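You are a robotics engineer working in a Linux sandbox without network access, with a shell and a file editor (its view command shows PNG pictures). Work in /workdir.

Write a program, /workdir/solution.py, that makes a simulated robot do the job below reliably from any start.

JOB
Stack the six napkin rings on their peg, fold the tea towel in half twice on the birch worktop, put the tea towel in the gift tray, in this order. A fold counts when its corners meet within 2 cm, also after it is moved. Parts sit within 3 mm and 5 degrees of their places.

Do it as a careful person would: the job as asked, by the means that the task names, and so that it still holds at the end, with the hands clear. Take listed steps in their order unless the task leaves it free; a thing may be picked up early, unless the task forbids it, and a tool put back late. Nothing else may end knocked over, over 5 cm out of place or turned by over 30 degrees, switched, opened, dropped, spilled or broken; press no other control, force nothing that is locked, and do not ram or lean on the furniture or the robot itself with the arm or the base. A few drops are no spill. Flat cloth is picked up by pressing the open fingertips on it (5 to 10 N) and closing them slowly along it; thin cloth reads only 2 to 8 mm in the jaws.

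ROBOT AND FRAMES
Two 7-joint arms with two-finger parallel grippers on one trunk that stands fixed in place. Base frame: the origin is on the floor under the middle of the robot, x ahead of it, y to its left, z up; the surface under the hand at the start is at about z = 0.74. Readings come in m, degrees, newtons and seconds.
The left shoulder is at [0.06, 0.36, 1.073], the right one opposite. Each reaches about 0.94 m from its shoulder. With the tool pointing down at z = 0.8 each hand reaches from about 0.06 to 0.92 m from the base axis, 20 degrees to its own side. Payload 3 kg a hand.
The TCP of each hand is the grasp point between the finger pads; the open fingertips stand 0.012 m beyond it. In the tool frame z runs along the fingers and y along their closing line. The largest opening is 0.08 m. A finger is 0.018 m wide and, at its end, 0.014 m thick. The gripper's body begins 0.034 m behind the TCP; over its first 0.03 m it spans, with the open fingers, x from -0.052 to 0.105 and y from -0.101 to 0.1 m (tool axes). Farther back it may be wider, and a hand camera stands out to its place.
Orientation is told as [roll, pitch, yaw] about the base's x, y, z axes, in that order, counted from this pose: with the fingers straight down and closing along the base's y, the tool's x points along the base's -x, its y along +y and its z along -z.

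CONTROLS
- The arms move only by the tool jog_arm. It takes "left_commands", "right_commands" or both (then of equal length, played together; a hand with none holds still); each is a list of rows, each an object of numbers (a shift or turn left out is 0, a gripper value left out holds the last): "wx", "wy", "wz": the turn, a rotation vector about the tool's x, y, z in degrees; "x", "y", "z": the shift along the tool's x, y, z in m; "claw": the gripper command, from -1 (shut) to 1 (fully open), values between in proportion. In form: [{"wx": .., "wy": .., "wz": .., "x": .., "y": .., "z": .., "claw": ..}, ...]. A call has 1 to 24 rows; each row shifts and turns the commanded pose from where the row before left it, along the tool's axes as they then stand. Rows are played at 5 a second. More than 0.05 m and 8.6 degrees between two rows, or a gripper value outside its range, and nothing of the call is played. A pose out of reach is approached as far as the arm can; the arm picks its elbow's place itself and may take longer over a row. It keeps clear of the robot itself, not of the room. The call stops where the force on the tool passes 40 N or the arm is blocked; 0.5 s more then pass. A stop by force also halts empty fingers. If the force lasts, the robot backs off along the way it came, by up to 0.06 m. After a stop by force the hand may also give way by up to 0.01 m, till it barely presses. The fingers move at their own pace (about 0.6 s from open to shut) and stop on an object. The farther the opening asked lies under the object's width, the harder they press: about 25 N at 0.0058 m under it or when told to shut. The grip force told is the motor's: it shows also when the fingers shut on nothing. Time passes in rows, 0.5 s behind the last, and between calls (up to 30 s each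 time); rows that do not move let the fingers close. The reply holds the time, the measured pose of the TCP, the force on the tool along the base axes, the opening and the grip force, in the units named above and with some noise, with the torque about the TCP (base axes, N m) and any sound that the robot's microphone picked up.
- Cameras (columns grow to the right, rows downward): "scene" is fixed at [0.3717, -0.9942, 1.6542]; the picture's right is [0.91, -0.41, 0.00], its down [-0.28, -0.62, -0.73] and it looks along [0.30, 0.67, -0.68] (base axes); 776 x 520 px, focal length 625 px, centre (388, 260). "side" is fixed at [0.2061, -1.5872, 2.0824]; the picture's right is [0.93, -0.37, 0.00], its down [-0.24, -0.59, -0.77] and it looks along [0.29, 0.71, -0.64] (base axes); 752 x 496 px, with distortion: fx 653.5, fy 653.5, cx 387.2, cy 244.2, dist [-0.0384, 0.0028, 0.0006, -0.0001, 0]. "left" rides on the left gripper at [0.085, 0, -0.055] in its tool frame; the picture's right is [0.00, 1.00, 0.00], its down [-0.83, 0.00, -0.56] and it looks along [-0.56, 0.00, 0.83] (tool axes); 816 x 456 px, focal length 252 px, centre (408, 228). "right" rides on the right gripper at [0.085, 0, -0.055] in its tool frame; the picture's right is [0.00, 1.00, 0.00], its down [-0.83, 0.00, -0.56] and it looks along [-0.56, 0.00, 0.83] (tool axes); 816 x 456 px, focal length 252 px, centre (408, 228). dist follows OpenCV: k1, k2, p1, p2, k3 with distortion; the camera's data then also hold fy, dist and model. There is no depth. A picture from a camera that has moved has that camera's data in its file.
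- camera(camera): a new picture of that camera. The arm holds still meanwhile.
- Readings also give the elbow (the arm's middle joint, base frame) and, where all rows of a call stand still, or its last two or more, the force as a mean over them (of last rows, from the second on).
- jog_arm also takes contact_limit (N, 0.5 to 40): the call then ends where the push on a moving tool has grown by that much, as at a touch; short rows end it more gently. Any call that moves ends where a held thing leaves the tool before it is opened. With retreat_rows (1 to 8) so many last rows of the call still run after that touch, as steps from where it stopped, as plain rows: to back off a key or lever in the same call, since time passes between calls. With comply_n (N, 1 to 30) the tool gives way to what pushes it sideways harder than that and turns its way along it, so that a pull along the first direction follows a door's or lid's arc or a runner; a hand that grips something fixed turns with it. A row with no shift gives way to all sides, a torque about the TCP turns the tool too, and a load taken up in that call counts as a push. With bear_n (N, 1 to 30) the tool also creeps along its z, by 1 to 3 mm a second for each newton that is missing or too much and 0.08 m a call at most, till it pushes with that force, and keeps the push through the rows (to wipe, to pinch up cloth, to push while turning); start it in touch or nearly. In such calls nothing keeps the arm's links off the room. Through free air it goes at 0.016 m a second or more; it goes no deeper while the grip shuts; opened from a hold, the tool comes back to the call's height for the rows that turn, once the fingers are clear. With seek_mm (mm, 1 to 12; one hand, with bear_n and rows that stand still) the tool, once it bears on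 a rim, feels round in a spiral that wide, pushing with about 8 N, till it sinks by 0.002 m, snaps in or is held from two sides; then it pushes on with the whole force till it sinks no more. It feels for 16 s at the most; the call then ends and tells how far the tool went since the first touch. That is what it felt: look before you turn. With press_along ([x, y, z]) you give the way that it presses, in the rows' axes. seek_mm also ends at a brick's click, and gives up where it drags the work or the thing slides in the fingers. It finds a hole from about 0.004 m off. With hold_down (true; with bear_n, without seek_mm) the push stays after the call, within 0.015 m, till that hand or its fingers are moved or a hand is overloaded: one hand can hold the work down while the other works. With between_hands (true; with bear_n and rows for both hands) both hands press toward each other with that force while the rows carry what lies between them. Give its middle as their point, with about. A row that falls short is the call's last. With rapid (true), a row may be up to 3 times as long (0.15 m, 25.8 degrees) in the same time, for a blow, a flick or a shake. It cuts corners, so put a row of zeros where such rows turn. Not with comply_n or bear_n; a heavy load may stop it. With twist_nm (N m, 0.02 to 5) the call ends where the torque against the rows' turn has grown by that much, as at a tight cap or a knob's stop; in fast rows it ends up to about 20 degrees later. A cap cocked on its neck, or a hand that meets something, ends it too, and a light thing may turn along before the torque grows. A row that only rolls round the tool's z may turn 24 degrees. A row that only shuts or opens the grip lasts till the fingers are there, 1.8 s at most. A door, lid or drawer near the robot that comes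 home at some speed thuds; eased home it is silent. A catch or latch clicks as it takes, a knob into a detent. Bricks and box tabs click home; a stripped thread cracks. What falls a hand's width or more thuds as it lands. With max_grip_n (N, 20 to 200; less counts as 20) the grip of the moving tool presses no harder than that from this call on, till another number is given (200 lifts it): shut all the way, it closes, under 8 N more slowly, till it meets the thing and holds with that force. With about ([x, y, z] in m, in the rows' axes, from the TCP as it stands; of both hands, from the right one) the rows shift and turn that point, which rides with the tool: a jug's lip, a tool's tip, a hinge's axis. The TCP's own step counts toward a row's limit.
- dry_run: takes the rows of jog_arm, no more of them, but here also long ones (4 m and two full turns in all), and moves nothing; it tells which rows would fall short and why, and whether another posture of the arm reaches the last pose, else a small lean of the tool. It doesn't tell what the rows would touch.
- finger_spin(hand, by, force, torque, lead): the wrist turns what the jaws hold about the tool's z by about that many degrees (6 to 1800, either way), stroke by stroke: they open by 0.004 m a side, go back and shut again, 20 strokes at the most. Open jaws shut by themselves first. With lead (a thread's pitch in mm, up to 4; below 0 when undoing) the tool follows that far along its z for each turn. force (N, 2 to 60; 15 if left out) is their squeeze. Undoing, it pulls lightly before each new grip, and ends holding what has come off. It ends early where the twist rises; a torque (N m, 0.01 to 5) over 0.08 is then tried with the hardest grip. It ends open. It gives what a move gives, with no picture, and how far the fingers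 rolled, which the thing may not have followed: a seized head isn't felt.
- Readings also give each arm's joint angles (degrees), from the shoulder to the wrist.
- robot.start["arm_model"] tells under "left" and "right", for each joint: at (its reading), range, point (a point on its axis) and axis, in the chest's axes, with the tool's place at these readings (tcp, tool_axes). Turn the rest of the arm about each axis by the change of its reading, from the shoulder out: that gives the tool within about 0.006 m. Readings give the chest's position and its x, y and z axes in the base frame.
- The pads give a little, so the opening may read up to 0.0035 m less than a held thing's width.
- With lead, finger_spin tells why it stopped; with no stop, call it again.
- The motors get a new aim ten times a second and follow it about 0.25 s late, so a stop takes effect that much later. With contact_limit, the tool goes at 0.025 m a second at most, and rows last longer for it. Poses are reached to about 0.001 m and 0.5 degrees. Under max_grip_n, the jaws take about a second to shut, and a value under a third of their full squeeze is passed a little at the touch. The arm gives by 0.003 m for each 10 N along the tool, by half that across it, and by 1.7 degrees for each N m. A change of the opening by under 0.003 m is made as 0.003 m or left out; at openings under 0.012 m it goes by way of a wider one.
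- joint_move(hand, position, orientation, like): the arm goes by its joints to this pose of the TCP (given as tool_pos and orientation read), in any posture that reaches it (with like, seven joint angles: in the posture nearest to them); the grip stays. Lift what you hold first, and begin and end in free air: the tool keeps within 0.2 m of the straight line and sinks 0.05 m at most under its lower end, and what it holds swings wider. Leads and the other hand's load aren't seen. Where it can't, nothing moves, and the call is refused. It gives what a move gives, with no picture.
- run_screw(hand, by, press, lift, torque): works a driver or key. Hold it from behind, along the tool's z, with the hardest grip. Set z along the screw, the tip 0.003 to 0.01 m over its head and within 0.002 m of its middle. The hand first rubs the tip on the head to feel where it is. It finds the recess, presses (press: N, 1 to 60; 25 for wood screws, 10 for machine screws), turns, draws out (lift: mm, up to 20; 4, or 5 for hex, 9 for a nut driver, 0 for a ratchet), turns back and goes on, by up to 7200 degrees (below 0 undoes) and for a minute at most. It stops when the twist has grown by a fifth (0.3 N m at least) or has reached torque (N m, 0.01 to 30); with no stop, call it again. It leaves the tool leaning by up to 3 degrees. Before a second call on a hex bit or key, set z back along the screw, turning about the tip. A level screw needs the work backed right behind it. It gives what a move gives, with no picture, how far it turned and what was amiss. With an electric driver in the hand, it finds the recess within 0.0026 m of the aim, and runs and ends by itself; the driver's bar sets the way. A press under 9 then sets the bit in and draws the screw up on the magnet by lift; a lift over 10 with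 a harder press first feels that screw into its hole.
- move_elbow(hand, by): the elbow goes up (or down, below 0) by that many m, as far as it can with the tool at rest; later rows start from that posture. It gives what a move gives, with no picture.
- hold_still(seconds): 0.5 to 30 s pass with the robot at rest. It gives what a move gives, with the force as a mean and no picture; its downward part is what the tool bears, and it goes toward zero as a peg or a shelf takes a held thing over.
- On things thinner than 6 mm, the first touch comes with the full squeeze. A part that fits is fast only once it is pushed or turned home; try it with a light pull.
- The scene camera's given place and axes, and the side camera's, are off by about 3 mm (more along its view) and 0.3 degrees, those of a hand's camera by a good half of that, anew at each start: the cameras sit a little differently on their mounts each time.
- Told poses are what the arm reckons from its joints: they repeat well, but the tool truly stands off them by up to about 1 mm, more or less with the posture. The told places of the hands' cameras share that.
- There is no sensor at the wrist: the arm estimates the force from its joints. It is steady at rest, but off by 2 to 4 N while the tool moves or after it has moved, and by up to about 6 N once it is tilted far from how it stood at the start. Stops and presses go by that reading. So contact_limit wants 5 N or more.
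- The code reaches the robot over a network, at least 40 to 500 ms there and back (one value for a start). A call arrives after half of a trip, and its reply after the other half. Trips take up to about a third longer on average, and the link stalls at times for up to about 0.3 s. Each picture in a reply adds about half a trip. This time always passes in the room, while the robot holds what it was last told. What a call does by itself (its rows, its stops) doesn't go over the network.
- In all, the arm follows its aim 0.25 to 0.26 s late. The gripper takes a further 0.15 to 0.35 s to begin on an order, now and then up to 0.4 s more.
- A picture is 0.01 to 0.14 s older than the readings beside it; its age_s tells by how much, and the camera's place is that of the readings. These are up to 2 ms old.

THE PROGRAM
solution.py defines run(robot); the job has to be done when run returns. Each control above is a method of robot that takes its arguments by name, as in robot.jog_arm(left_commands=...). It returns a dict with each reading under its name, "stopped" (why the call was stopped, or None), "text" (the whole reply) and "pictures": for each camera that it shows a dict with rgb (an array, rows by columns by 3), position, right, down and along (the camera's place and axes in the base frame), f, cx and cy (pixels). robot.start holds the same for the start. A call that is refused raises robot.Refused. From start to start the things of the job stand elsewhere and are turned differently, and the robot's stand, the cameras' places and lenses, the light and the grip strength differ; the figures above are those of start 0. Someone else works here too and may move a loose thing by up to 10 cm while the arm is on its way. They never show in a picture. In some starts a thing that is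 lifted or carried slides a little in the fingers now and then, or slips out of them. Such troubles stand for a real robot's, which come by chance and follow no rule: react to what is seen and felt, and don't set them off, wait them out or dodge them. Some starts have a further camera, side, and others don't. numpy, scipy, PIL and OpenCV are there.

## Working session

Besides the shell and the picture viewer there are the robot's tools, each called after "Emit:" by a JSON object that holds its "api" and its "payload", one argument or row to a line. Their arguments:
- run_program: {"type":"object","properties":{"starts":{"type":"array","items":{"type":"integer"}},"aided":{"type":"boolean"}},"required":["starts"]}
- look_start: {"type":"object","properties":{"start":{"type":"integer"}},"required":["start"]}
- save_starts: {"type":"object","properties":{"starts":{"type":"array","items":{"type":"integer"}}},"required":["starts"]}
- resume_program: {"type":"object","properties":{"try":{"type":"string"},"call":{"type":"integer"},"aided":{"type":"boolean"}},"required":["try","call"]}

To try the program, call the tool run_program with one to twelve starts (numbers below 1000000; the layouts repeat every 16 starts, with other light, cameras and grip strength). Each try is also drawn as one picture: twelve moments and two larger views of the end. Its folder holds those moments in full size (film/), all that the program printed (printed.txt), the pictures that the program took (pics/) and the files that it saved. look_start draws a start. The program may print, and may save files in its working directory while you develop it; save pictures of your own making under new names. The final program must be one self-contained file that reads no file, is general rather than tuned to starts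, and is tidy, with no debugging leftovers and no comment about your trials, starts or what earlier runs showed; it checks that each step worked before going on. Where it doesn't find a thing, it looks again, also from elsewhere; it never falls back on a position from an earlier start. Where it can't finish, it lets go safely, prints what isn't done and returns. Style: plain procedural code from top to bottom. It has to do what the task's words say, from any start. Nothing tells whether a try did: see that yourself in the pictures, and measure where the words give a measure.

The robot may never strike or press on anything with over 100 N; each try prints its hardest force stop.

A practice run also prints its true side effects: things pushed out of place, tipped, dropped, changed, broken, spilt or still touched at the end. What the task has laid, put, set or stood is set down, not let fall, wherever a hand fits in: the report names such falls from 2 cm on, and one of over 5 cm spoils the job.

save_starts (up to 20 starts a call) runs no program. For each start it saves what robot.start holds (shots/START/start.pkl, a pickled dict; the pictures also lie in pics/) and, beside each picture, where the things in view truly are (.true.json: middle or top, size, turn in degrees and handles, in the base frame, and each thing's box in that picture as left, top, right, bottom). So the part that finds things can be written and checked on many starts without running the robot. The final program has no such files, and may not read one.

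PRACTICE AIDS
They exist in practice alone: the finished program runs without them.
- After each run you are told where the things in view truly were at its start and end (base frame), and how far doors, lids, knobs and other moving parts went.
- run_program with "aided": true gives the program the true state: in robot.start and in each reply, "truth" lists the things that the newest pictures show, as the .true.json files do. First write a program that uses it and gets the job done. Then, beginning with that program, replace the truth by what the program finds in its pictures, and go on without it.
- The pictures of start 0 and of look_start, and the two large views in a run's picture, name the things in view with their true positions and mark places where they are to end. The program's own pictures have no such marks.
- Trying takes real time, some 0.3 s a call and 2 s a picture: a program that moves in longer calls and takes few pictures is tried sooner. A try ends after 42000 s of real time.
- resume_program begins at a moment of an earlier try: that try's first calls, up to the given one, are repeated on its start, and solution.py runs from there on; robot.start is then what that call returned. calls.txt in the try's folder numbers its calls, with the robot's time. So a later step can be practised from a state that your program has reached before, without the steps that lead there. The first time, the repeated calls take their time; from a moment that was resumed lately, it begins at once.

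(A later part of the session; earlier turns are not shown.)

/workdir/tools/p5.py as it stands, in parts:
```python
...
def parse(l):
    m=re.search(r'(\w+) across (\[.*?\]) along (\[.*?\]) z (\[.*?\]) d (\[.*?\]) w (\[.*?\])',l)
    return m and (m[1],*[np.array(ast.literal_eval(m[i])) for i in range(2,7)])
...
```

View /workdir/runs/060_start1495/film.png

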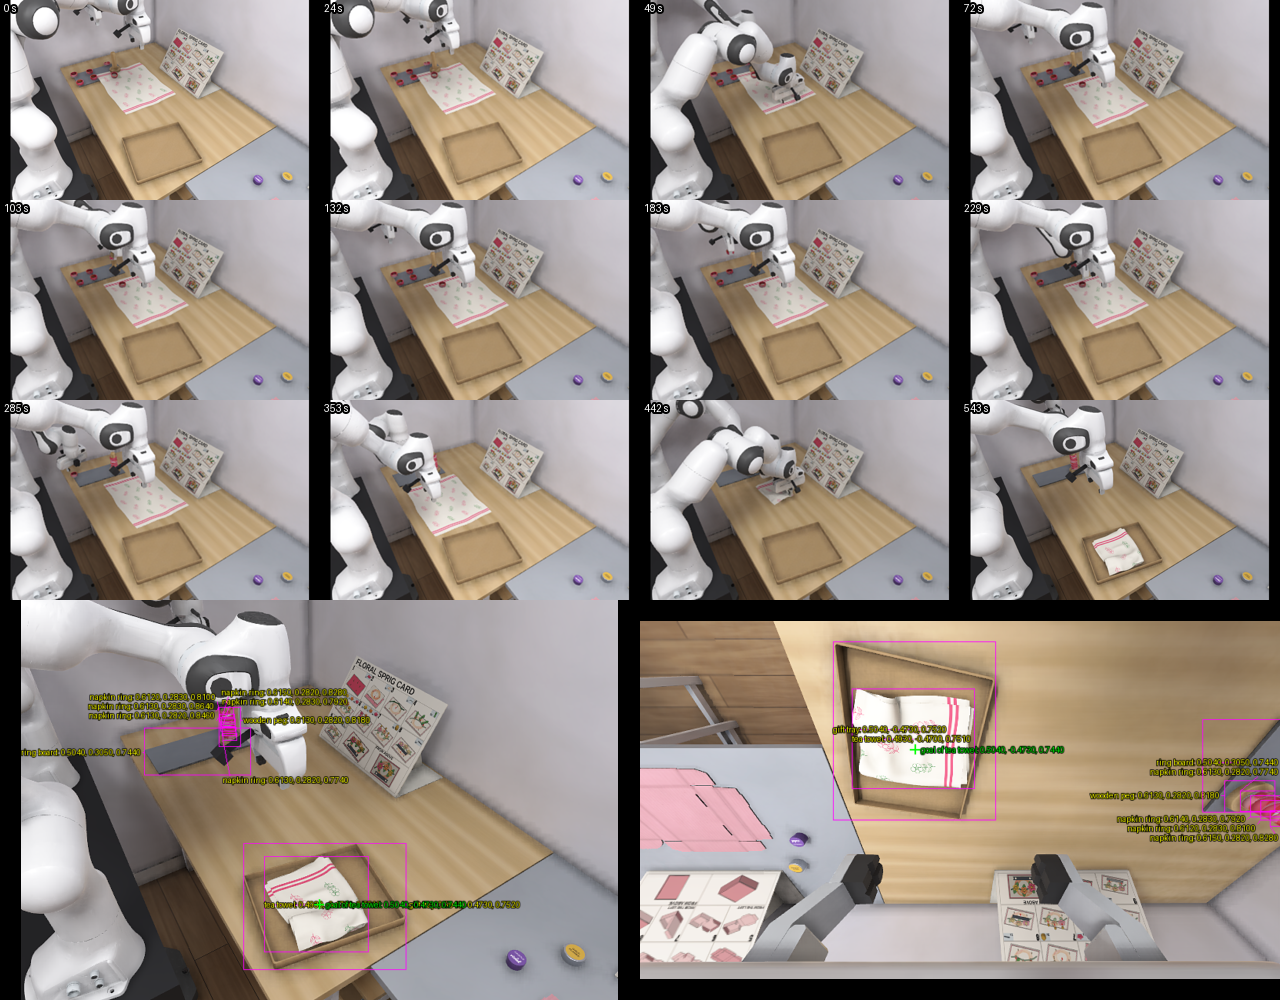

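```bash
cd /workdir; cat src/e_rings.py; cat src/c_flat.py
```

```text
# ---------------------------------------------------------------- stacking the rings

TRAVEL_HEIGHT = BOARD_TOP + PEG_HEIGHT + 0.06
RING_OPENING = 0.064
RING_AREA = (0.22, -0.08), (0.82, 0.7)
SURVEY_POSES = [pose((0.38, 0.38, 1.0), lean=(8, 0)), pose((0.53, 0.3, 1.0)),
                pose((0.66, 0.36, 1.0)), pose((0.48, 0.14, 1.0), lean=(8, 0))]


def survey_rings(cell):
    """Find the peg, count the rings on it and find the loose ones; look from more places if some are missing."""
    rise(cell, ['left'], TRAVEL_HEIGHT)
    views = cell['ring views'] = []
    for place in SURVEY_POSES:
        straighten(cell)
        travel(cell, {'left': [place]}, width=0.08)
        views.append(look(cell, 'left'))
        if len(views) < 2:
            continue
        cell['near edge'] = cell['near edge'] or worktop_edge(views, 0)
        cell['peg'] = find_peg(views, *RING_AREA, cell['stacked'])
        if cell['peg'] is None or cell['near edge'] is None:
            continue
        foot = cell['peg'][0]
        cell['stacked'] = count_stacked(max(views[:2], key=lambda view: np.linalg.norm(view['position'] - foot)), cell['peg'])
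        loose = [ring for ring in find_rings(views, *RING_AREA) if np.linalg.norm((ring[0] - foot)[:2]) > 0.04]
        cell['rings'] = loose[:RING_COUNT - cell['stacked']]
        if len(cell['rings']) + cell['stacked'] == RING_COUNT and all(ring[2] > 0.65 for ring in cell['rings']):
            return
    if cell['peg'] is None or cell['near edge'] is None:
        raise GiveUp('the peg on the worktop was not found')
    if not cell['rings']:
        raise GiveUp('%d of the rings were not found' % (RING_COUNT - cell['stacked']))


def box_distance(points, boxes):
    """The distance of each point from the nearest of some boxes, below zero inside one."""
    beyond = np.maximum(boxes[:, None, 0] - points, points - boxes[:, None, 1])
    return (np.linalg.norm(np.maximum(beyond, 0), axis=2) + np.minimum(beyond.max(axis=2), 0)).min(axis=0)


def ring_grasps(cell, ring, like):
    """Poses for gripping a ring with the pads flat on its sides, each with its cost, the roomiest and easiest first."""
    centre, axis = ring[:2]
    foot, peg_axis = cell['peg']
    spokes = with_height([turn2(angle)[0] for angle in range(0, 360, 15)], 0.0)
    heights = np.arange(0.02, PEG_HEIGHT - 0.01, 0.01)
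    shaft = foot + heights[:, None] * peg_axis
    girth = np.where(heights < FOOT_HEIGHT + RING_HEIGHT * cell['stacked'] + 0.01, RING_RADIUS + 0.002, SHAFT_RADIUS)
    rims = [foot + FOOT_RADIUS * spokes + FOOT_HEIGHT * UP]
    rims += [other[0] + RING_RADIUS * spokes @ swing(UP, other[1]).T + 0.009 * other[1]
             for other in cell['rings'] if other is not ring]
    rims = np.concatenate(rims)
    inner, outer = RING_OPENING / 2, RING_OPENING / 2 + 0.018
    boxes = np.concatenate([HAND_BOXES, [[[-0.01, inner, -0.3], [0.01, outer, TIP]],
                                         [[-0.01, -outer, -0.3], [0.01, -inner, TIP]]]])
    corners = np.array([[box[i, 0], box[j, 1], box[1, 2]] for box in boxes for i in (0, 1) for j in (0, 1)])
    ranked = []
    for yaw, pitch in itertools.product(range(-150, 101, 10), range(-45, 46, 5)):
        axes = swing(UP, axis) @ Rotation.from_euler('yz', [pitch, yaw], degrees=True).as_matrix() @ FINGERS_DOWN
        along = axes[:, 2]
        tips = corners[8:] * [0.9, 0.9, 1] @ axes.T
        shy = max((-0.0065 - (tips @ axis).min()) / -(along @ axis), (TOP + 0.007 - centre[2] - tips[:, 2].min()) / -along[2])
        place = centre - min(shy, 0.011) * along
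        hand_up = -along
        wanting = [0.014 - (box_distance((shaft - place) @ axes, boxes) - girth).min(),
                   0.007 - box_distance((rims - place) @ axes, boxes).min(),
                   BOARD_TOP + 0.008 - (place[2] + corners[:8] @ axes[2]).min(),
                   max((place + 0.3 * hand_up)[1] + 0.09, (place[1] + corners @ axes[1]).max() + 0.015) - cell['wall'] + 0.008]
        cost = 2000 * np.maximum(wanting, 0).sum() + 0.12 * abs(pitch) + 0.02 * abs(yaw)
        cost += 0.25 * abs(np.degrees(np.arcsin(axes[2, 1]))) + 0.05 * angle_between(hand_up, UP)
        grasp = pose_of(place, axes)
        if like is not None:
            cost += 0.06 * np.linalg.norm(grasp[3:] - like[3:])
        cost += 3 * sum(np.linalg.norm(place - other[:3]) < 0.015 and abs(grasp[3] - other[3]) < 35 for other in cell['missed'])
        ranked.append((cost, grasp))
    return sorted(ranked, key=lambda pair: pair[0])


def entry_for(grasp):
    return backed_off(grasp, (TRAVEL_HEIGHT - grasp[2]) / -axes_of(grasp)[2, 2])


def ring_in_hand(ring, grasp):
    """A ring's centre and axis in the axes of a hand that has closed on it."""
    return (ring[0] - grasp[:3]) @ axes_of(grasp) * [1, 0, 1], ring[1] @ axes_of(grasp)


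def choose_grasp(cell, ring, like=None):
    """The best grasp, counting also the room that the arm has on its whole way to the ring and on to the peg."""
    best = np.inf, None
    for cost, grasp in ring_grasps(cell, ring, like):
        if cost >= best[0]:
            break
        threading = [threading_pose(cell, ring_in_hand(ring, grasp), height) for height in (0.18, 0.11)]
        wall_room, joint_room = foresee(cell, [entry_for(grasp), grasp, entry_for(grasp), over_peg(cell), *threading])
        cost += 2000 * max(0.025 - wall_room, 0) + 4 * max(4 - joint_room, 0)
        best = min(best, (cost, grasp), key=lambda pair: pair[0])
    return best[1]


def pick_ring(cell, ring):
    """Look at a ring from close by and lift it; returns its centre and axis in the hand, or None."""
    grasp = cell['grasp'] = choose_grasp(cell, ring)
    path = [entry_for(grasp), backed_off(grasp, 0.065)]
    for _ in range(3):
        if not move(cell, {'left': path}, width=RING_OPENING):
            return None
        view = look(cell, 'left')
        seen = fit_lying_ring([view], ring[0], [ring[1], UP], 0.004)
        unmoved = np.linalg.norm(seen[0] - ring[0]) < 0.004
        if seen[2] < (0.4 if unmoved else 0.65):
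            return None
        if unmoved:
            seen = fit_lying_ring([view, view] + cell['ring views'], seen[0], [seen[1], ring[1], UP], 0.002)
        cell['rings'] = [seen if other is ring else other for other in cell['rings']]
        ring, before = seen, grasp
        grasp = cell['grasp'] = choose_grasp(cell, ring, like=before)
        if np.linalg.norm(grasp[:3] - before[:3]) < 0.007 and np.linalg.norm(grasp[3:] - before[3:]) < 13:
            break
        path = [entry_for(before), entry_for(grasp), backed_off(grasp, 0.065)]
    move(cell, {'left': [backed_off(grasp, 0.05), backed_off(grasp, 0.02)]}, step=0.02)
    move(cell, {'left': [grasp]}, step=0.01, contact_limit=8)
    reached = hand_pose(cell, 'left')
    if np.linalg.norm(reached[:3] - grasp[:3]) > 0.007:
        return None
    set_opening(cell, ['left'], 0.0)
    if abs(opening(cell, 'left') - 0.045) > 0.004:
        set_opening(cell, ['left'], RING_OPENING)
        return None
    cell['rings'] = [other for other in cell['rings'] if other is not ring]
    move(cell, {'left': [backed_off(grasp, 0.02), entry_for(grasp)]}, step=0.03)
    return ring_in_hand(ring, reached)


def holds_ring(cell):
    return opening(cell, 'left') > 0.035


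def look_in_hand(cell, held):
    """A view, and the ring's centre and axis in the hand as it shows them (None if it does not)."""
    view, now = look(cell, 'left'), hand_pose(cell, 'left')
    axes = axes_of(now)
    centre, axis, quality = fit_held_ring(view, now[:3] + axes @ held[0], axes @ held[1], axes)
    return view, ((centre - now[:3]) @ axes, axis @ axes) if quality > 0.6 else None


def over_peg(cell):
    """The upright pose from which the left camera sees the whole peg past a held ring."""
    return pose(with_height(cell['peg'][0] + [0.015, 0, 0], TRAVEL_HEIGHT + 0.005))


def check_peg(cell, view):
    """Measure the peg anew; returns False if it is no longer where it was."""
    foot, axis, quality = fit_peg([view], *cell['peg'], cell['stacked'], 0.003)
    if quality > 0.7:
        cell['peg'] = foot, axis
        return True
    cell['peg'] = find_peg([view], *RING_AREA, cell['stacked']) or cell['peg']
    return False


def peg_in_place(cell):
    """Whether a new view shows the peg where it was measured."""
    foot, _, quality = fit_peg([look(cell, 'left')], *cell['peg'], cell['stacked'], 0.002)
    return quality > 0.55 and np.linalg.norm(foot - cell['peg'][0]) < 0.006


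def threading_pose(cell, held, height):
    """The pose that holds the ring on the peg's axis with its middle that high above the peg's foot."""
    foot, axis = cell['peg']
    axes = swing(FINGERS_DOWN @ held[1], axis) @ FINGERS_DOWN
    return pose_of(foot + height * axis - axes @ held[0], axes)


def thread_ring(cell, held):
    """Bring the held ring over the peg, lower it as far as the hand can follow, and let it go there."""
    above = PEG_HEIGHT + RING_HEIGHT / 2 + 0.008
    for attempt in range(6):
        if not holds_ring(cell):
            return
        rise(cell, ['left'], TRAVEL_HEIGHT)
        move(cell, {'left': [over_peg(cell) - pose((0.04 * (attempt % 3 == 2), 0, 0))]}, step=0.035)
        if not holds_ring(cell):
            return
        view, seen = look_in_hand(cell, held)
        held = seen or held
        if not check_peg(cell, view):
            continue
        ready = threading_pose(cell, held, above)
        move(cell, {'left': [threading_pose(cell, held, above + 0.025), ready]}, step=0.02)
        if not holds_ring(cell):
            return
        view, seen = look_in_hand(cell, held)
        held = seen or held
        foot, _, quality = fit_peg([view], *cell['peg'], cell['stacked'], 0.002)
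        better = threading_pose(cell, held, above)
        if quality < 0.4 or np.linalg.norm(foot - cell['peg'][0]) > 0.005 or np.linalg.norm(better[:3] - ready[:3]) > 0.006:
            continue
        slant = -axes_of(better)[:, 2] @ cell['peg'][1]
        palm_stop = PEG_HEIGHT - SHAFT_RADIUS - (PALM + held[0][2] - SHAFT_RADIUS - 0.004) / slant
        seat = FOOT_HEIGHT + RING_HEIGHT * (cell['stacked'] + 0.5) + 0.001
        lowest = threading_pose(cell, held, max(palm_stop, seat))
        move(cell, {'left': [better, lowest]}, step=0.008, contact_limit=6)
        now = hand_pose(cell, 'left')
        height = (now[:3] + axes_of(now) @ held[0] - cell['peg'][0]) @ cell['peg'][1]
        threaded = height < PEG_HEIGHT - 0.01 and peg_in_place(cell)
        if threaded:
            set_opening(cell, ['left'], RING_OPENING)
        move(cell, {'left': [threading_pose(cell, held, above + 0.02)]}, step=0.025)
        if threaded:
            return
    put_ring_back(cell)


def put_ring_back(cell):
    grasp = cell['grasp']
    rise(cell, ['left'], TRAVEL_HEIGHT)
    travel(cell, {'left': [entry_for(grasp), backed_off(grasp, 0.03)]}, step=0.03)
    move(cell, {'left': [grasp]}, step=0.01, contact_limit=6)
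    set_opening(cell, ['left'], RING_OPENING)


def stack_rings(cell):
    for _ in range(RING_COUNT + 10):
        if not cell['rings']:
            survey_rings(cell)
        if cell['stacked'] == RING_COUNT:
            return
        straighten(cell)
        ring = min(cell['rings'], key=lambda one: np.linalg.norm(one[0] - cell['peg'][0]))
        held = pick_ring(cell, ring)
        if held is None:
            cell['missed'].append(cell['grasp'])
            cell['rings'] = []
            continue
        thread_ring(cell, held)
        rise(cell, ['left'], TRAVEL_HEIGHT - 0.03)
        travel(cell, {'left': [over_peg(cell) - pose((0.06, 0, 0))]}, width=0.08)
        view = look(cell, 'left')
        cell['stacked'] += 1
        if not check_peg(cell, view) or count_stacked(view, cell['peg']) != cell['stacked']:
            cell['rings'] = []
        elif cell['stacked'] == RING_COUNT:
            return
        cell['stacked'] = min(cell['stacked'], RING_COUNT)
    raise GiveUp('the rings could not all be stacked')


# ---------------------------------------------------------------- finding the flat things

WORK_AREA = (0.2, -0.75), (1.0, 0.75)
CORNER_SIGNS = np.array([[-1, -1], [1, -1], [1, 1], [-1, 1]])       # near right, then anticlockwise


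def birch_map(view):
    return (np.abs(view['red']) < 0.08) & (view['pale'] < 0.13) & (view['light'] > -0.4)


def board_map(view):
    return (view['pale'] > 0.2) & (view['light'] < 0.0) & (view['red'] < 0.15)


def cloth_map(view):
    """One for the white cloth and its stripes, falling to zero for the worktop."""
    return np.clip(np.maximum(view['pale'] / 0.28, view['red'] / 0.35), 0, 1)


def rim_map(view):
    """Where wood or card is darker than the wood or card around it, as at the tray's walls."""
    brown = (view['pale'] < 0.15) & (view['red'] < 0.2)
    closed = cv2.morphologyEx(np.where(brown, np.minimum(view['light'], 0.1), -2), cv2.MORPH_CLOSE, np.ones((41, 41), np.uint8))
    return np.clip((closed - view['light']) / 0.35, 0, 1) * brown


def from_above(views, grid, make_map, unseen, agreed=False):
    """A map at the places of a grid: its mean over the views that see the place, or the least of them."""
    values = []
    for view in views:
        pixels = project(view, grid)
        values.append(np.ma.array(sample(make_map(view).astype(np.float32), pixels), mask=~in_sight(view, pixels)))
    values = np.ma.stack(values)
    return (values.min(axis=0) if agreed else values.mean(axis=0)).filled(unseen).astype(np.float32)


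def worktop_edge(views, axis):
    """The x of the worktop's near edge (axis 0) or the y of its left edge, where the wall stands (axis 1), or None."""
    grid = plane_grid((0.1, 0.0), (0.8, 0.95), 0.005, TOP)
    birch = from_above(views, grid, birch_map, np.nan)
    known, birch = ~np.isnan(birch), np.nan_to_num(birch)
    inward = (1, -1)[axis]
    step = (np.roll(birch, -2 * inward, axis) - np.roll(birch, 2 * inward, axis)) * np.roll(known, -2, axis) * np.roll(known, 2, axis)
    profile = ndimage.uniform_filter1d(step.sum(axis=1 - axis), 4)[4:-4]
    strong = np.flatnonzero((profile == ndimage.maximum_filter1d(profile, 9)) & (profile > 0.6 * profile.max()))
    return grid[0, 0, axis] + 0.005 * (4 + strong[::inward][0]) if profile.max() > 15 else None


def match_rectangle(values, grid, size, yaws, bands, allowed=True):
    """Centre, yaw and score of the rectangle that fits a map best.

    Each band (inner margin, outer margin, weight) adds the map's mean between two outlines.
    """
    step = grid[1, 0, 0] - grid[0, 0, 0]
    half = int((np.hypot(*size) / 2 + 0.05) / step)
    offsets = np.moveaxis(np.mgrid[-half:half + 1, -half:half + 1], 0, -1) * step
    best = None, None, -np.inf
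    for yaw in yaws:
        outside = (np.abs(offsets @ turn2(yaw)) - np.asarray(size) / 2).max(axis=-1)
        masks = [np.clip(0.5 + np.minimum(outside - inner, outer - outside) / step, 0, 1) for inner, outer, _ in bands]
        kernel = sum(band[2] * mask / mask.sum() for band, mask in zip(bands, masks))
        score = np.where(allowed, cv2.filter2D(values, -1, kernel, borderType=cv2.BORDER_CONSTANT), -np.inf)
        if score.max() > best[2]:
            best = grid[np.unravel_index(score.argmax(), score.shape)][:2], float(yaw), float(score.max())
    return best


def rectangle_corners(centre, yaw, size):
    return centre + CORNER_SIGNS * size / 2 @ turn2(yaw).T


def find_board(views, peg_foot):
    """The corners of the ring board at the peg, or None."""
    grid = plane_grid(*WORK_AREA, 0.005, BOARD_TOP)
    values = from_above(views, grid, board_map, 0.0) - from_above(views, grid, birch_map, 0.0)
    centre, yaw, score = match_rectangle(values, grid, BOARD_SIZE, range(-90, 90, 5), [(-1, 0, 0.5), (0, 0.03, -0.5)],
                                         allowed=np.linalg.norm(grid - peg_foot, axis=2) < 0.22)
    return rectangle_corners(centre, yaw, BOARD_SIZE) if score > 0.25 else None


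def find_tray(views):
    """Centre of the tray and the yaw of its long side, or None."""
    grid = plane_grid(*WORK_AREA, 0.004, TOP + TRAY_HEIGHT / 2)
    bands = [(-0.01, 0.006, 1.0), (-0.05, -0.02, -1.0)]
    centre, yaw, score = match_rectangle(from_above(views, grid, rim_map, 0.0), grid, TRAY_SIZE, range(-90, 90, 2), bands)
    if score < 0.25:
        return None
    grid = plane_grid(centre - 0.19, centre + 0.19, 0.001, TOP + TRAY_HEIGHT)
    light = from_above(views, grid, lambda view: np.clip(view['light'], -1, 0.1), 0.0)
    bright_rim = [(-0.008, -0.004, -0.6), (-0.004, 0.0, 1.0), (0.0, 0.004, -0.4)]
    return match_rectangle(light, grid, TRAY_SIZE, yaw + np.arange(-3, 3.1, 0.5), bright_rim,
                           allowed=np.linalg.norm(grid[..., :2] - centre, axis=2) < 0.012)[:2]


def inside(points, corners, margin):
    """Which points lie within a margin of a convex outline, whose corners run anticlockwise."""
    sides = unit(np.roll(corners, -1, axis=0) - corners)
    inward = sides[:, ::-1] * [-1, 1]
    return (points[..., :2] @ inward.T - (corners * inward).sum(axis=1) > -margin).all(axis=-1)


def cloth_from_above(views, grid, board, unseen):
    """The cloth map without glare, which differs between views, and without the board, which is darker."""
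    on_board = inside(grid, board, 0.02) * from_above(views, grid, board_map, 0.0)
    return from_above(views, grid, cloth_map, unseen, agreed=True) * (1 - on_board)


def cloth_outline(views, board, centre, yaw, size):
    """The outline of the cloth that lies about a rectangle, as points on the worktop."""
    reach = np.hypot(*size) / 2 + 0.05
    grid = plane_grid(centre - reach, centre + reach, 0.001, TOP + 0.002)
    near = inside(grid, rectangle_corners(centre, yaw, size), 0.04)
    cloth = cloth_from_above(views, grid, board, 0.0)
    mask = ndimage.binary_fill_holes((cloth > 0.55) & near).astype(np.uint8)
    contours = cv2.findContours(cv2.morphologyEx(mask, cv2.MORPH_OPEN, np.ones((3, 3), np.uint8)),
                                cv2.RETR_EXTERNAL, cv2.CHAIN_APPROX_NONE)[0]
    if not contours:
        return None
    columns, rows = max(contours, key=cv2.contourArea)[:, 0].T
    return grid[rows, columns, :2]


def outline_corners(points, yaw):
    """The four points of an outline that stand out farthest along the diagonals."""
    along = points @ turn2(yaw) @ CORNER_SIGNS.T
    weights = np.exp((along - along.max(axis=0)) / 0.0007)
    return weights.T @ points / weights.sum(axis=0)[:, None] + 0.001 * CORNER_SIGNS @ turn2(yaw).T


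def fit_rectangle(corners, size):
    """Centre and yaw of the rectangle through four corners, or the best three, and how far it misses them."""
    model = CORNER_SIGNS * size / 2
    fits = []
    for chosen in ([0, 1, 2, 3], *map(list, itertools.combinations(range(4), 3))):
        seen, own = corners[chosen], model[chosen]
        cross = (own - own.mean(axis=0)).T @ (seen - seen.mean(axis=0))
        yaw = np.degrees(np.arctan2(cross[0, 1] - cross[1, 0], np.trace(cross)))
        centre = seen.mean(axis=0) - turn2(yaw) @ own.mean(axis=0)
        fits.append((centre, yaw, np.linalg.norm(rectangle_corners(centre, yaw, size)[chosen] - seen, axis=1).max()))
    return fits[0] if fits[0][2] < 0.004 else min(fits, key=lambda fit: fit[2])


def find_cloth(views, board, size, heading):
    """A cloth of that size, turned within 45 degrees of a heading, or None.

    Gives its centre, yaw, outline and corners, and how far the corners miss the size.
    """
    grid = plane_grid(*WORK_AREA, 0.005, TOP + 0.002)
    values = 2 * cloth_from_above(views, grid, board, 0.5) - 1
    centre, yaw, score = match_rectangle(values, grid, size, heading + np.arange(-45, 46, 3), [(-1, 0, 0.5), (0, 0.03, -0.5)],
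                                         allowed=grid[..., 0] < 0.84)
    points = cloth_outline(views, board, centre, yaw, size) if score > 0.5 else None
    if points is None:
        return None
    corners = outline_corners(points, yaw)
    fitted_centre, fitted_yaw, miss = fit_rectangle(corners, size)
    if miss < 0.012:
        centre, yaw = fitted_centre, fitted_yaw
    else:
        corners = corners if miss < 0.03 else rectangle_corners(centre, yaw, size)
    return {'centre': centre, 'yaw': yaw, 'outline': points, 'corners': corners, 'miss': miss}


def edges_at(offsets, axis, across, band):
    """Where an outline, given as offsets from its middle, crosses a line along an axis: the low and the high place."""
    along = offsets[np.abs(offsets[:, 1 - axis] - across) < band, axis]
    if not ((along < 0).any() and (along > 0).any()):
        raise GiveUp('the towel does not lie flat')
    return np.array([np.median(along[along < 0]), np.median(along[along > 0])])


def bare_share(views, corners):
    """How much of what is seen well inside a cloth's corners shows the bare worktop."""
    grid = plane_grid(corners.min(axis=0), corners.max(axis=0), 0.003, TOP + 0.002)
    birch = from_above(views, grid, birch_map, np.nan)
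    seen = inside(grid, corners, -0.02) & ~np.isnan(birch)
    bare = ndimage.binary_opening(seen & (np.nan_to_num(birch) > 0.4), np.ones((3, 3)))
    return bare.sum() / max(seen.sum(), 1)
```

```bash
cd /workdir; cat src/b_vision.py; python3 - <<'E'
import ast,re
s=open('solution.py').read(); t=ast.parse(s)
names=[n.name for n in t.body if isinstance(n,(ast.FunctionDef,ast.ClassDef))]
for n in t.body:
    if isinstance(n,ast.Assign):
        for x in n.targets:
            names+= [e.id for e in (x.elts if isinstance(x,ast.Tuple) else [x])]
print('unused', [n for n in names if len(re.findall(r'\b'+n+r'\b',s))<2])
for f in ast.walk(t):
    if isinstance(f,ast.FunctionDef):
        st={n.id for n in ast.walk(f) if isinstance(n,ast.Name) and isinstance(n.ctx,ast.Store)}|{a.arg for a in f.args.args}
        ld={n.id for n in ast.walk(f) if isinstance(n,ast.Name) and isinstance(n.ctx,ast.Load)}
        if st-ld-{'_'}: print(f.name, st-ld)
print(max(map(len,s.splitlines())), sum(len(l)>130 for l in s.splitlines()))
E
grep -nE "open\(|truth|pickle|start [0-9]|TODO|debug" solution.py
```

```text
# ---------------------------------------------------------------- pictures

def colour_maps(log_rgb, reference):
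    """Redness, paleness (bluer than the reference) and lightness, all zero for the reference."""
    r, g, b = np.moveaxis(log_rgb - reference, -1, 0)
    return (r - g) + 0.7 * (b - g), (b - g) - 0.7 * (r - g), g


def make_view(picture, jaw_opening):
    """A hand camera's picture with colour maps that are balanced on the birch, which is told by the grey of the fingers."""
    view = dict(picture, opening=jaw_opening)
    log_rgb = np.log(cv2.GaussianBlur(picture['rgb'].astype(np.float32), (0, 0), 0.8) + 8.0)
    v, u = np.mgrid[385:420, :log_rgb.shape[1]]
    finger = np.abs(np.abs(u - view['cx']) - PAD_PIXELS * jaw_opening - 0.75 * (v - 300)) < 12
    grey = np.median(log_rgb[v[finger], u[finger]], axis=0)
    coarse = log_rgb[:PALM_ROW:4, ::4].reshape(-1, 3)
    red, pale, light = colour_maps(coarse, grey)
    birch = (np.abs(red + 0.06) < 0.1) & (pale < -0.19) & (light > -0.18)
    reference = np.median(coarse[birch], axis=0) if birch.sum() > 100 else grey + [0.33, 0.2, -0.05]
    view['red'], view['pale'], view['light'] = colour_maps(log_rgb, reference.astype(np.float32))
    return view


def mount_error(picture):
    """How far a hand camera sits off its told place, in its own axes, from where it sees the open pads."""
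    grey = cv2.GaussianBlur(picture['rgb'].astype(np.float32).max(axis=2), (0, 0), 0.7)
    middle = np.array([picture['cx'], picture['cy']])
    pads = []
    for side in (-1, 1):
        u, v = np.round(middle + picture['f'] * PAD_SEEN[:2] * [side, 1] / PAD_SEEN[2]).astype(int)
        window = grey[v - 55:v + 55, u - 50:u + 50]
        black = np.median(window[45:65, 42:58])
        finger = np.median(grey[v + 25:v + 35, u + side * 38 - 4:u + side * 38 + 4])
        dark = cv2.morphologyEx((window < black + 0.4 * (finger - black)).astype(np.uint8), cv2.MORPH_OPEN,
                                cv2.getStructuringElement(cv2.MORPH_ELLIPSE, (11, 11)))
        labels = ndimage.label(dark)[0]
        blob = ndimage.binary_fill_holes(labels == labels[55, 50])
        if not (dark[55, 50] and 1700 < blob.sum() < 3000):
            return None
        pads.append(np.array(ndimage.center_of_mass(blob))[::-1] + [u - 49.5, v - 54.5] - middle)
    scale = 2 * PAD_SEEN[0] / (pads[1][0] - pads[0][0])
    return PAD_SEEN * [0, 1, 1] - scale * np.array([*(pads[0] + pads[1]) / 2, picture['f']])


def project(view, points):
    """Pixel places of points; those behind the camera land far outside the picture."""
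    rays = np.asarray(points, float) - view['position']
    depth = np.maximum(rays @ view['along'], 1e-4)
    x, y = rays @ view['right'] / depth, rays @ view['down'] / depth
    if 'dist' in view:
        k1, k2, p1, p2, k3 = view['dist']
        r2 = np.minimum(x * x + y * y, 4.0)
        radial = 1 + r2 * (k1 + r2 * (k2 + r2 * k3))
        x, y = (x * radial + 2 * p1 * x * y + p2 * (r2 + 2 * x * x),
                y * radial + 2 * p2 * x * y + p1 * (r2 + 2 * y * y))
    return np.stack([view['cx'] + view['f'] * x, view['cy'] + view.get('fy', view['f']) * y], axis=-1) - 0.5


def sample(image, pixels):
    return ndimage.map_coordinates(image, [pixels[..., 1], pixels[..., 0]], order=1, mode='nearest')


def in_sight(view, pixels):
    """Which pixels lie in the picture and are not hidden by the camera's own hand."""
    u, v = pixels[..., 0], pixels[..., 1]
    aside = np.abs(u - view['cx'])
    pad = PAD_PIXELS * view['opening']
    finger = (v > 288) & (aside > pad - 18 + 0.4 * np.maximum(v - 365, 0)) & (aside < pad + 48 + 1.1 * (v - 288))
    return (u > 2) & (u < view['rgb'].shape[1] - 3) & (v > 2) & (v < PALM_ROW) & ~finger


def plane_grid(low, high, step, z):
    xs, ys = np.arange(low[0], high[0], step), np.arange(low[1], high[1], step)
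    return with_height(np.stack(np.meshgrid(xs, ys, indexing='ij'), axis=-1), z)


def top_view(view, grid, *names):
    """The named maps at the places of a grid, and which places the camera sees."""
    pixels = project(view, grid)
    return [sample(view[name], pixels) for name in names] + [in_sight(view, pixels)]


# ---------------------------------------------------------------- fitting turned bodies

def outline(view, centre, axis, circles):
    """Points on a turned body's outline as seen in a view, and points just off the body beside them."""
    frame = swing(UP, axis)
    eye = (view['position'] - centre) @ frame
    angles = np.radians(np.arange(0, 360, 6))
    spokes = np.stack([np.cos(angles), np.sin(angles)], axis=-1)
    points, beside = [], []
    for radius, height, side in circles:
        others = circles[circles[:, 2] == side]
        stretch = (others[:, 1] - eye[2]) / (height - eye[2])
        crossing = eye[:2] + stretch[:, None, None] * (radius * spokes - eye[:2])
        margin = side * (np.linalg.norm(crossing, axis=-1) - others[:, :1])
        free = spokes[(margin > -1e-6).all(axis=0)]
        points.append(with_height(radius * free, height))
        beside.append(np.stack([with_height(free * side, 0.0), with_height(free[:, ::-1] * [-1, 1], 0.0)], axis=1))
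    return np.concatenate(points) @ frame.T, np.concatenate(beside) @ frame.T


def outline_pixels(view, centre, offsets, directions):
    """Pixel places of outline points and the outward normals there."""
    pixels = project(view, centre + offsets)
    outward, along = (project(view, centre + offsets + 1e-4 * directions[:, k]) - pixels for k in (0, 1))
    normals = unit(along[:, ::-1] * [-1, 1] + 1e-12)
    return pixels, normals * np.sign((normals * outward).sum(axis=1, keepdims=True))


def ring_edge(view, inner, outer):
    return np.maximum(np.minimum(sample(view['red'], inner), 0.5) - np.minimum(sample(view['red'], outer), 0.5), 0) / 0.15


def peg_edge(view, inner, outer):
    light = sample(view['light'], inner) - sample(view['light'], outer)
    pale = sample(view['pale'], inner) - sample(view['pale'], outer)
    return np.hypot(light, 2.0 * np.minimum(pale, 0)) / 0.1


def fit_body(views, circles, edge, centre, axis, slack, tilt_slack, reach):
    """Fit a turned body's outline to the edges in some views.

    The fit starts from centre and axis and is held to them within slack (per axis) and tilt_slack;
    reach is how far off the start may be. Returns centre, axis and the share of the outline found.
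    """
    start, start_axis = np.array(centre, float), np.array(axis, float)
    centre, axis, swell = start.copy(), start_axis.copy(), 0.0
    hold = 1.0 / np.array([*slack, *np.radians([tilt_slack] * 2), 0.5])
    found = 0.0
    for shrink in (1.0, 1.0, 0.7, 0.7, 0.5, 0.35, 0.25, 0.2, 0.15, 0.1, 0.1):
        frame = swing(UP, axis)
        rows, gaps, hits = [np.diag(hold)], [hold * [*(start - centre), *(start_axis @ frame[:, :2]), -swell]], []
        for view in views:
            offsets, directions = outline(view, centre, axis, circles)
            pixels, normals = outline_pixels(view, centre, offsets, directions)
            usable = in_sight(view, pixels)
            if usable.sum() < 10:
                continue
            offsets, pixels, normals = offsets[usable], pixels[usable], normals[usable]
            spread = max(1.2, shrink * reach * view['f'] / ((centre - view['position']) @ view['along']))
            steps = np.linspace(-2.5, 2.5, 51) * spread
            line = pixels[:, None] + (swell + steps)[None, :, None] * normals[:, None]
            strength = edge(view, line - normals[:, None], line + normals[:, None])
            best = np.argmax(strength * np.exp(-0.5 * (steps / (1.5 * spread)) ** 2), axis=1)
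            gap, sure = steps[best], np.minimum(strength[np.arange(len(best)), best], 1.0)
            moves = [np.broadcast_to(e, offsets.shape) for e in np.eye(3)]
            moves += [np.cross(np.cross(axis, frame[:, k]), offsets) for k in (0, 1)]
            slopes = [((project(view, centre + offsets + 1e-4 * m) - pixels) * normals).sum(axis=1) / 1e-4 for m in moves]
            weight = 0.5 * sure / np.sqrt(spread * (1 + (gap / (0.6 * spread)) ** 2))
            rows.append(np.stack(slopes + [np.ones(len(gap))], axis=1) * weight[:, None])
            gaps.append(gap * weight)
            hits.append((sure > 0.5) & (np.abs(gap) < 1.5))
        if not hits:
            return centre, axis, 0.0
        step = np.linalg.lstsq(np.concatenate(rows), np.concatenate(gaps), rcond=None)[0]
        centre, axis, swell = centre + step[:3], unit(axis + frame[:, :2] @ step[3:5]), swell + step[5]
        found = np.concatenate(hits).mean()
    return centre, axis, found


# ---------------------------------------------------------------- finding rings and peg

def peaks(score, grid, spacing, floor, count):
    """The places of the highest local peaks of a score."""
    is_peak = (score == ndimage.maximum_filter(score, spacing)) & (score > floor)
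    order = np.argsort(-score[is_peak])[:count]
    return grid[is_peak][order]


def fit_lying_ring(views, place, axes, reach=0.003):
    """The best fit of a ring near a place on the worktop, tried from several first tilts."""
    fits = [fit_body(views, RING, ring_edge, with_height(place, TOP + 0.017), axis, (0.02, 0.02, 0.003), 25, reach)
            for axis in axes]
    return max(fits, key=lambda fit: fit[2])


def find_rings(views, low, high):
    """Centre, axis and quality of the rings that lie between two corners, the surest first."""
    step = 0.002
    grid = plane_grid(low, high, step, TOP + 0.018)
    radius = np.hypot(*np.mgrid[-19:20, -19:20]) * step
    band, around = (radius > 0.016) & (radius < 0.025), (radius > 0.031) & (radius < 0.038)
    score = np.zeros(grid.shape[:2])
    for view in views:
        red, seen = top_view(view, grid, 'red')
        red = np.clip(red / 0.45, 0, 1) * seen
        score = np.maximum(score, cv2.filter2D(red, -1, band / band.sum() - 0.7 * around / around.sum()))
    tilts = [UP] + [unit(np.array([x, y, 2.7])) for x, y in ((1, 0), (-1, 0), (0, 1), (0, -1))]
    fits = [fit_lying_ring(views, place, tilts) for place in peaks(score, grid, 15, 0.3, 12)]
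    rings = []
    for ring in sorted(fits, key=lambda fit: -fit[2]):
        if ring[2] > 0.5 and all(np.linalg.norm(ring[0] - other[0]) > 0.03 for other in rings):
            rings.append(ring)
    return rings


def fit_held_ring(view, centre, axis, hand_axes):
    """The ring between the fingers; if it is not where it is expected, where it may have slid to."""
    best = fit_body([view], RING, ring_edge, centre, axis, (0.005, 0.005, 0.005), 15, 0.002)
    for ahead, aside, tilt in itertools.product((0.0, 0.007), (0.0, -0.007, 0.007), (0, -25, 25)):
        if best[2] > 0.8:
            break
        turn = Rotation.from_rotvec(tilt * hand_axes[:, 1], degrees=True)
        fit = fit_body([view], RING, ring_edge, centre + hand_axes @ [aside, 0, ahead], turn.apply(axis),
                       (0.005, 0.005, 0.005), 15, 0.002)
        best = max(best, fit, key=lambda one: one[2])
    return best


def peg_places(view, low, high, stacked):
    """Places between two corners at which the peg's outline matches the picture, the best first."""
    grid = plane_grid(low, high, 0.003, BOARD_TOP)
    toward = unit(view['position'][:2] - grid[..., :2])
    across = toward[..., ::-1] * [-1, 1]
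    spots = [(FOOT_RADIUS, 0.0, a) for a in (-60, -30, 0, 30, 60)] + [(FOOT_RADIUS, 0.012, a) for a in (-120, -90, 90, 120)]
    spots += [(SHAFT_RADIUS, h, a) for h in (0.07, 0.085, 0.1, 0.112, 0.124) for a in (-90, 90)
              if h > FOOT_HEIGHT + stacked * RING_HEIGHT] + [(0.0125, 0.134, a) for a in (140, 180, 220)]
    score = np.zeros(grid.shape[:2])
    for radius, height, angle in spots:
        spoke = with_height(np.cos(np.radians(angle)) * toward + np.sin(np.radians(angle)) * across, 0.0)
        inner, outer = (project(view, grid + (radius + d) * spoke + height * UP) for d in (-0.003, 0.003))
        wooden = (sample(view['pale'], inner) < 0.12) & (sample(view['red'], inner) < 0.2)
        score += np.minimum(peg_edge(view, inner, outer) / 1.5, 1.0) * wooden * in_sight(view, inner)
    return peaks(score / len(spots), grid, 9, 0.3, 4)


def fit_peg(views, foot, axis, stacked, reach):
    """Foot, axis and quality of the peg with some rings already on it."""
    bare = (PEG[:, 0] == FOOT_RADIUS) | (PEG[:, 1] > FOOT_HEIGHT + stacked * RING_HEIGHT)
    return fit_body(views, PEG[bare], peg_edge, with_height(foot, BOARD_TOP), axis, (0.02, 0.02, 0.0015), 1.5, reach)


def find_peg(views, low, high, stacked):
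    """Foot and axis of the peg, or None."""
    fits = [fit_peg(views, place, UP, stacked, 0.003) for view in views for place in peg_places(view, low, high, stacked)]
    best = max(fits, key=lambda fit: fit[2], default=None)
    return best[:2] if best and best[2] > 0.7 else None


def count_stacked(view, peg):
    """How many rings sit on the peg: the levels, from the foot up, at which the shaft is hidden by red."""
    foot, axis = peg
    toward = unit(view['position'][:2] - foot[:2])
    spokes = with_height([turn2(angle) @ toward for angle in range(-60, 61, 10)], 0.0)
    for level in range(RING_COUNT):
        heights = FOOT_HEIGHT + RING_HEIGHT * (level + np.array([0.45, 0.6, 0.75]))
        pixels = project(view, foot + SHAFT_RADIUS * spokes + heights[:, None, None] * axis)
        if np.mean(sample(view['red'], pixels) > 0.2) < 0.5:
            return level
    return RING_COUNT


unused []
135 2
```

```bash
cd /workdir; for d in runs/060_*; do echo $d $(ls $d/pics/*left.png | wc -l) $(ls $d/pics/*right.png | wc -l) $(grep -c move_elbow $d/calls.txt) $(grep -c joint_move $d/calls.txt); done; ls runs/060_start1492/pics | head -8; cat runs/060_start1492/pics/$(ls runs/060_start1492/pics | grep json | sed -n 8p); tail -3 runs/060_start1492/calls.txt
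```

```text
runs/060_start1488 53 31 0 1
runs/060_start1489 50 29 0 1
runs/060_start1490 48 28 0 0
runs/060_start1491 52 28 0 0
runs/060_start1492 72 28 0 0
runs/060_start1493 51 28 0 1
runs/060_start1494 48 28 0 2
runs/060_start1495 56 25 0 1
runs/060_start1496 48 28 0 0
runs/060_start1497 51 28 0 1
runs/060_start1498 51 28 0 0
runs/060_start1499 53 28 0 1
000_left.json
000_left.png
000_right.json
000_right.png
000_scene.json
000_scene.png
000_side.json
000_side.png
{"position": [0.4302, -0.0108, 1.1351], "right": [-0.0015, 1.0, -0.001], "down": [0.8263, 0.0017, 0.5633], "along": [0.5633, 0.0, -0.8263], "f": 252.0, "cx": 408.0, "cy": 228.0, "age_s": 0.037}308 509.4 s camera
309 510.9 s jog_arm
310 511.0 s camera
```

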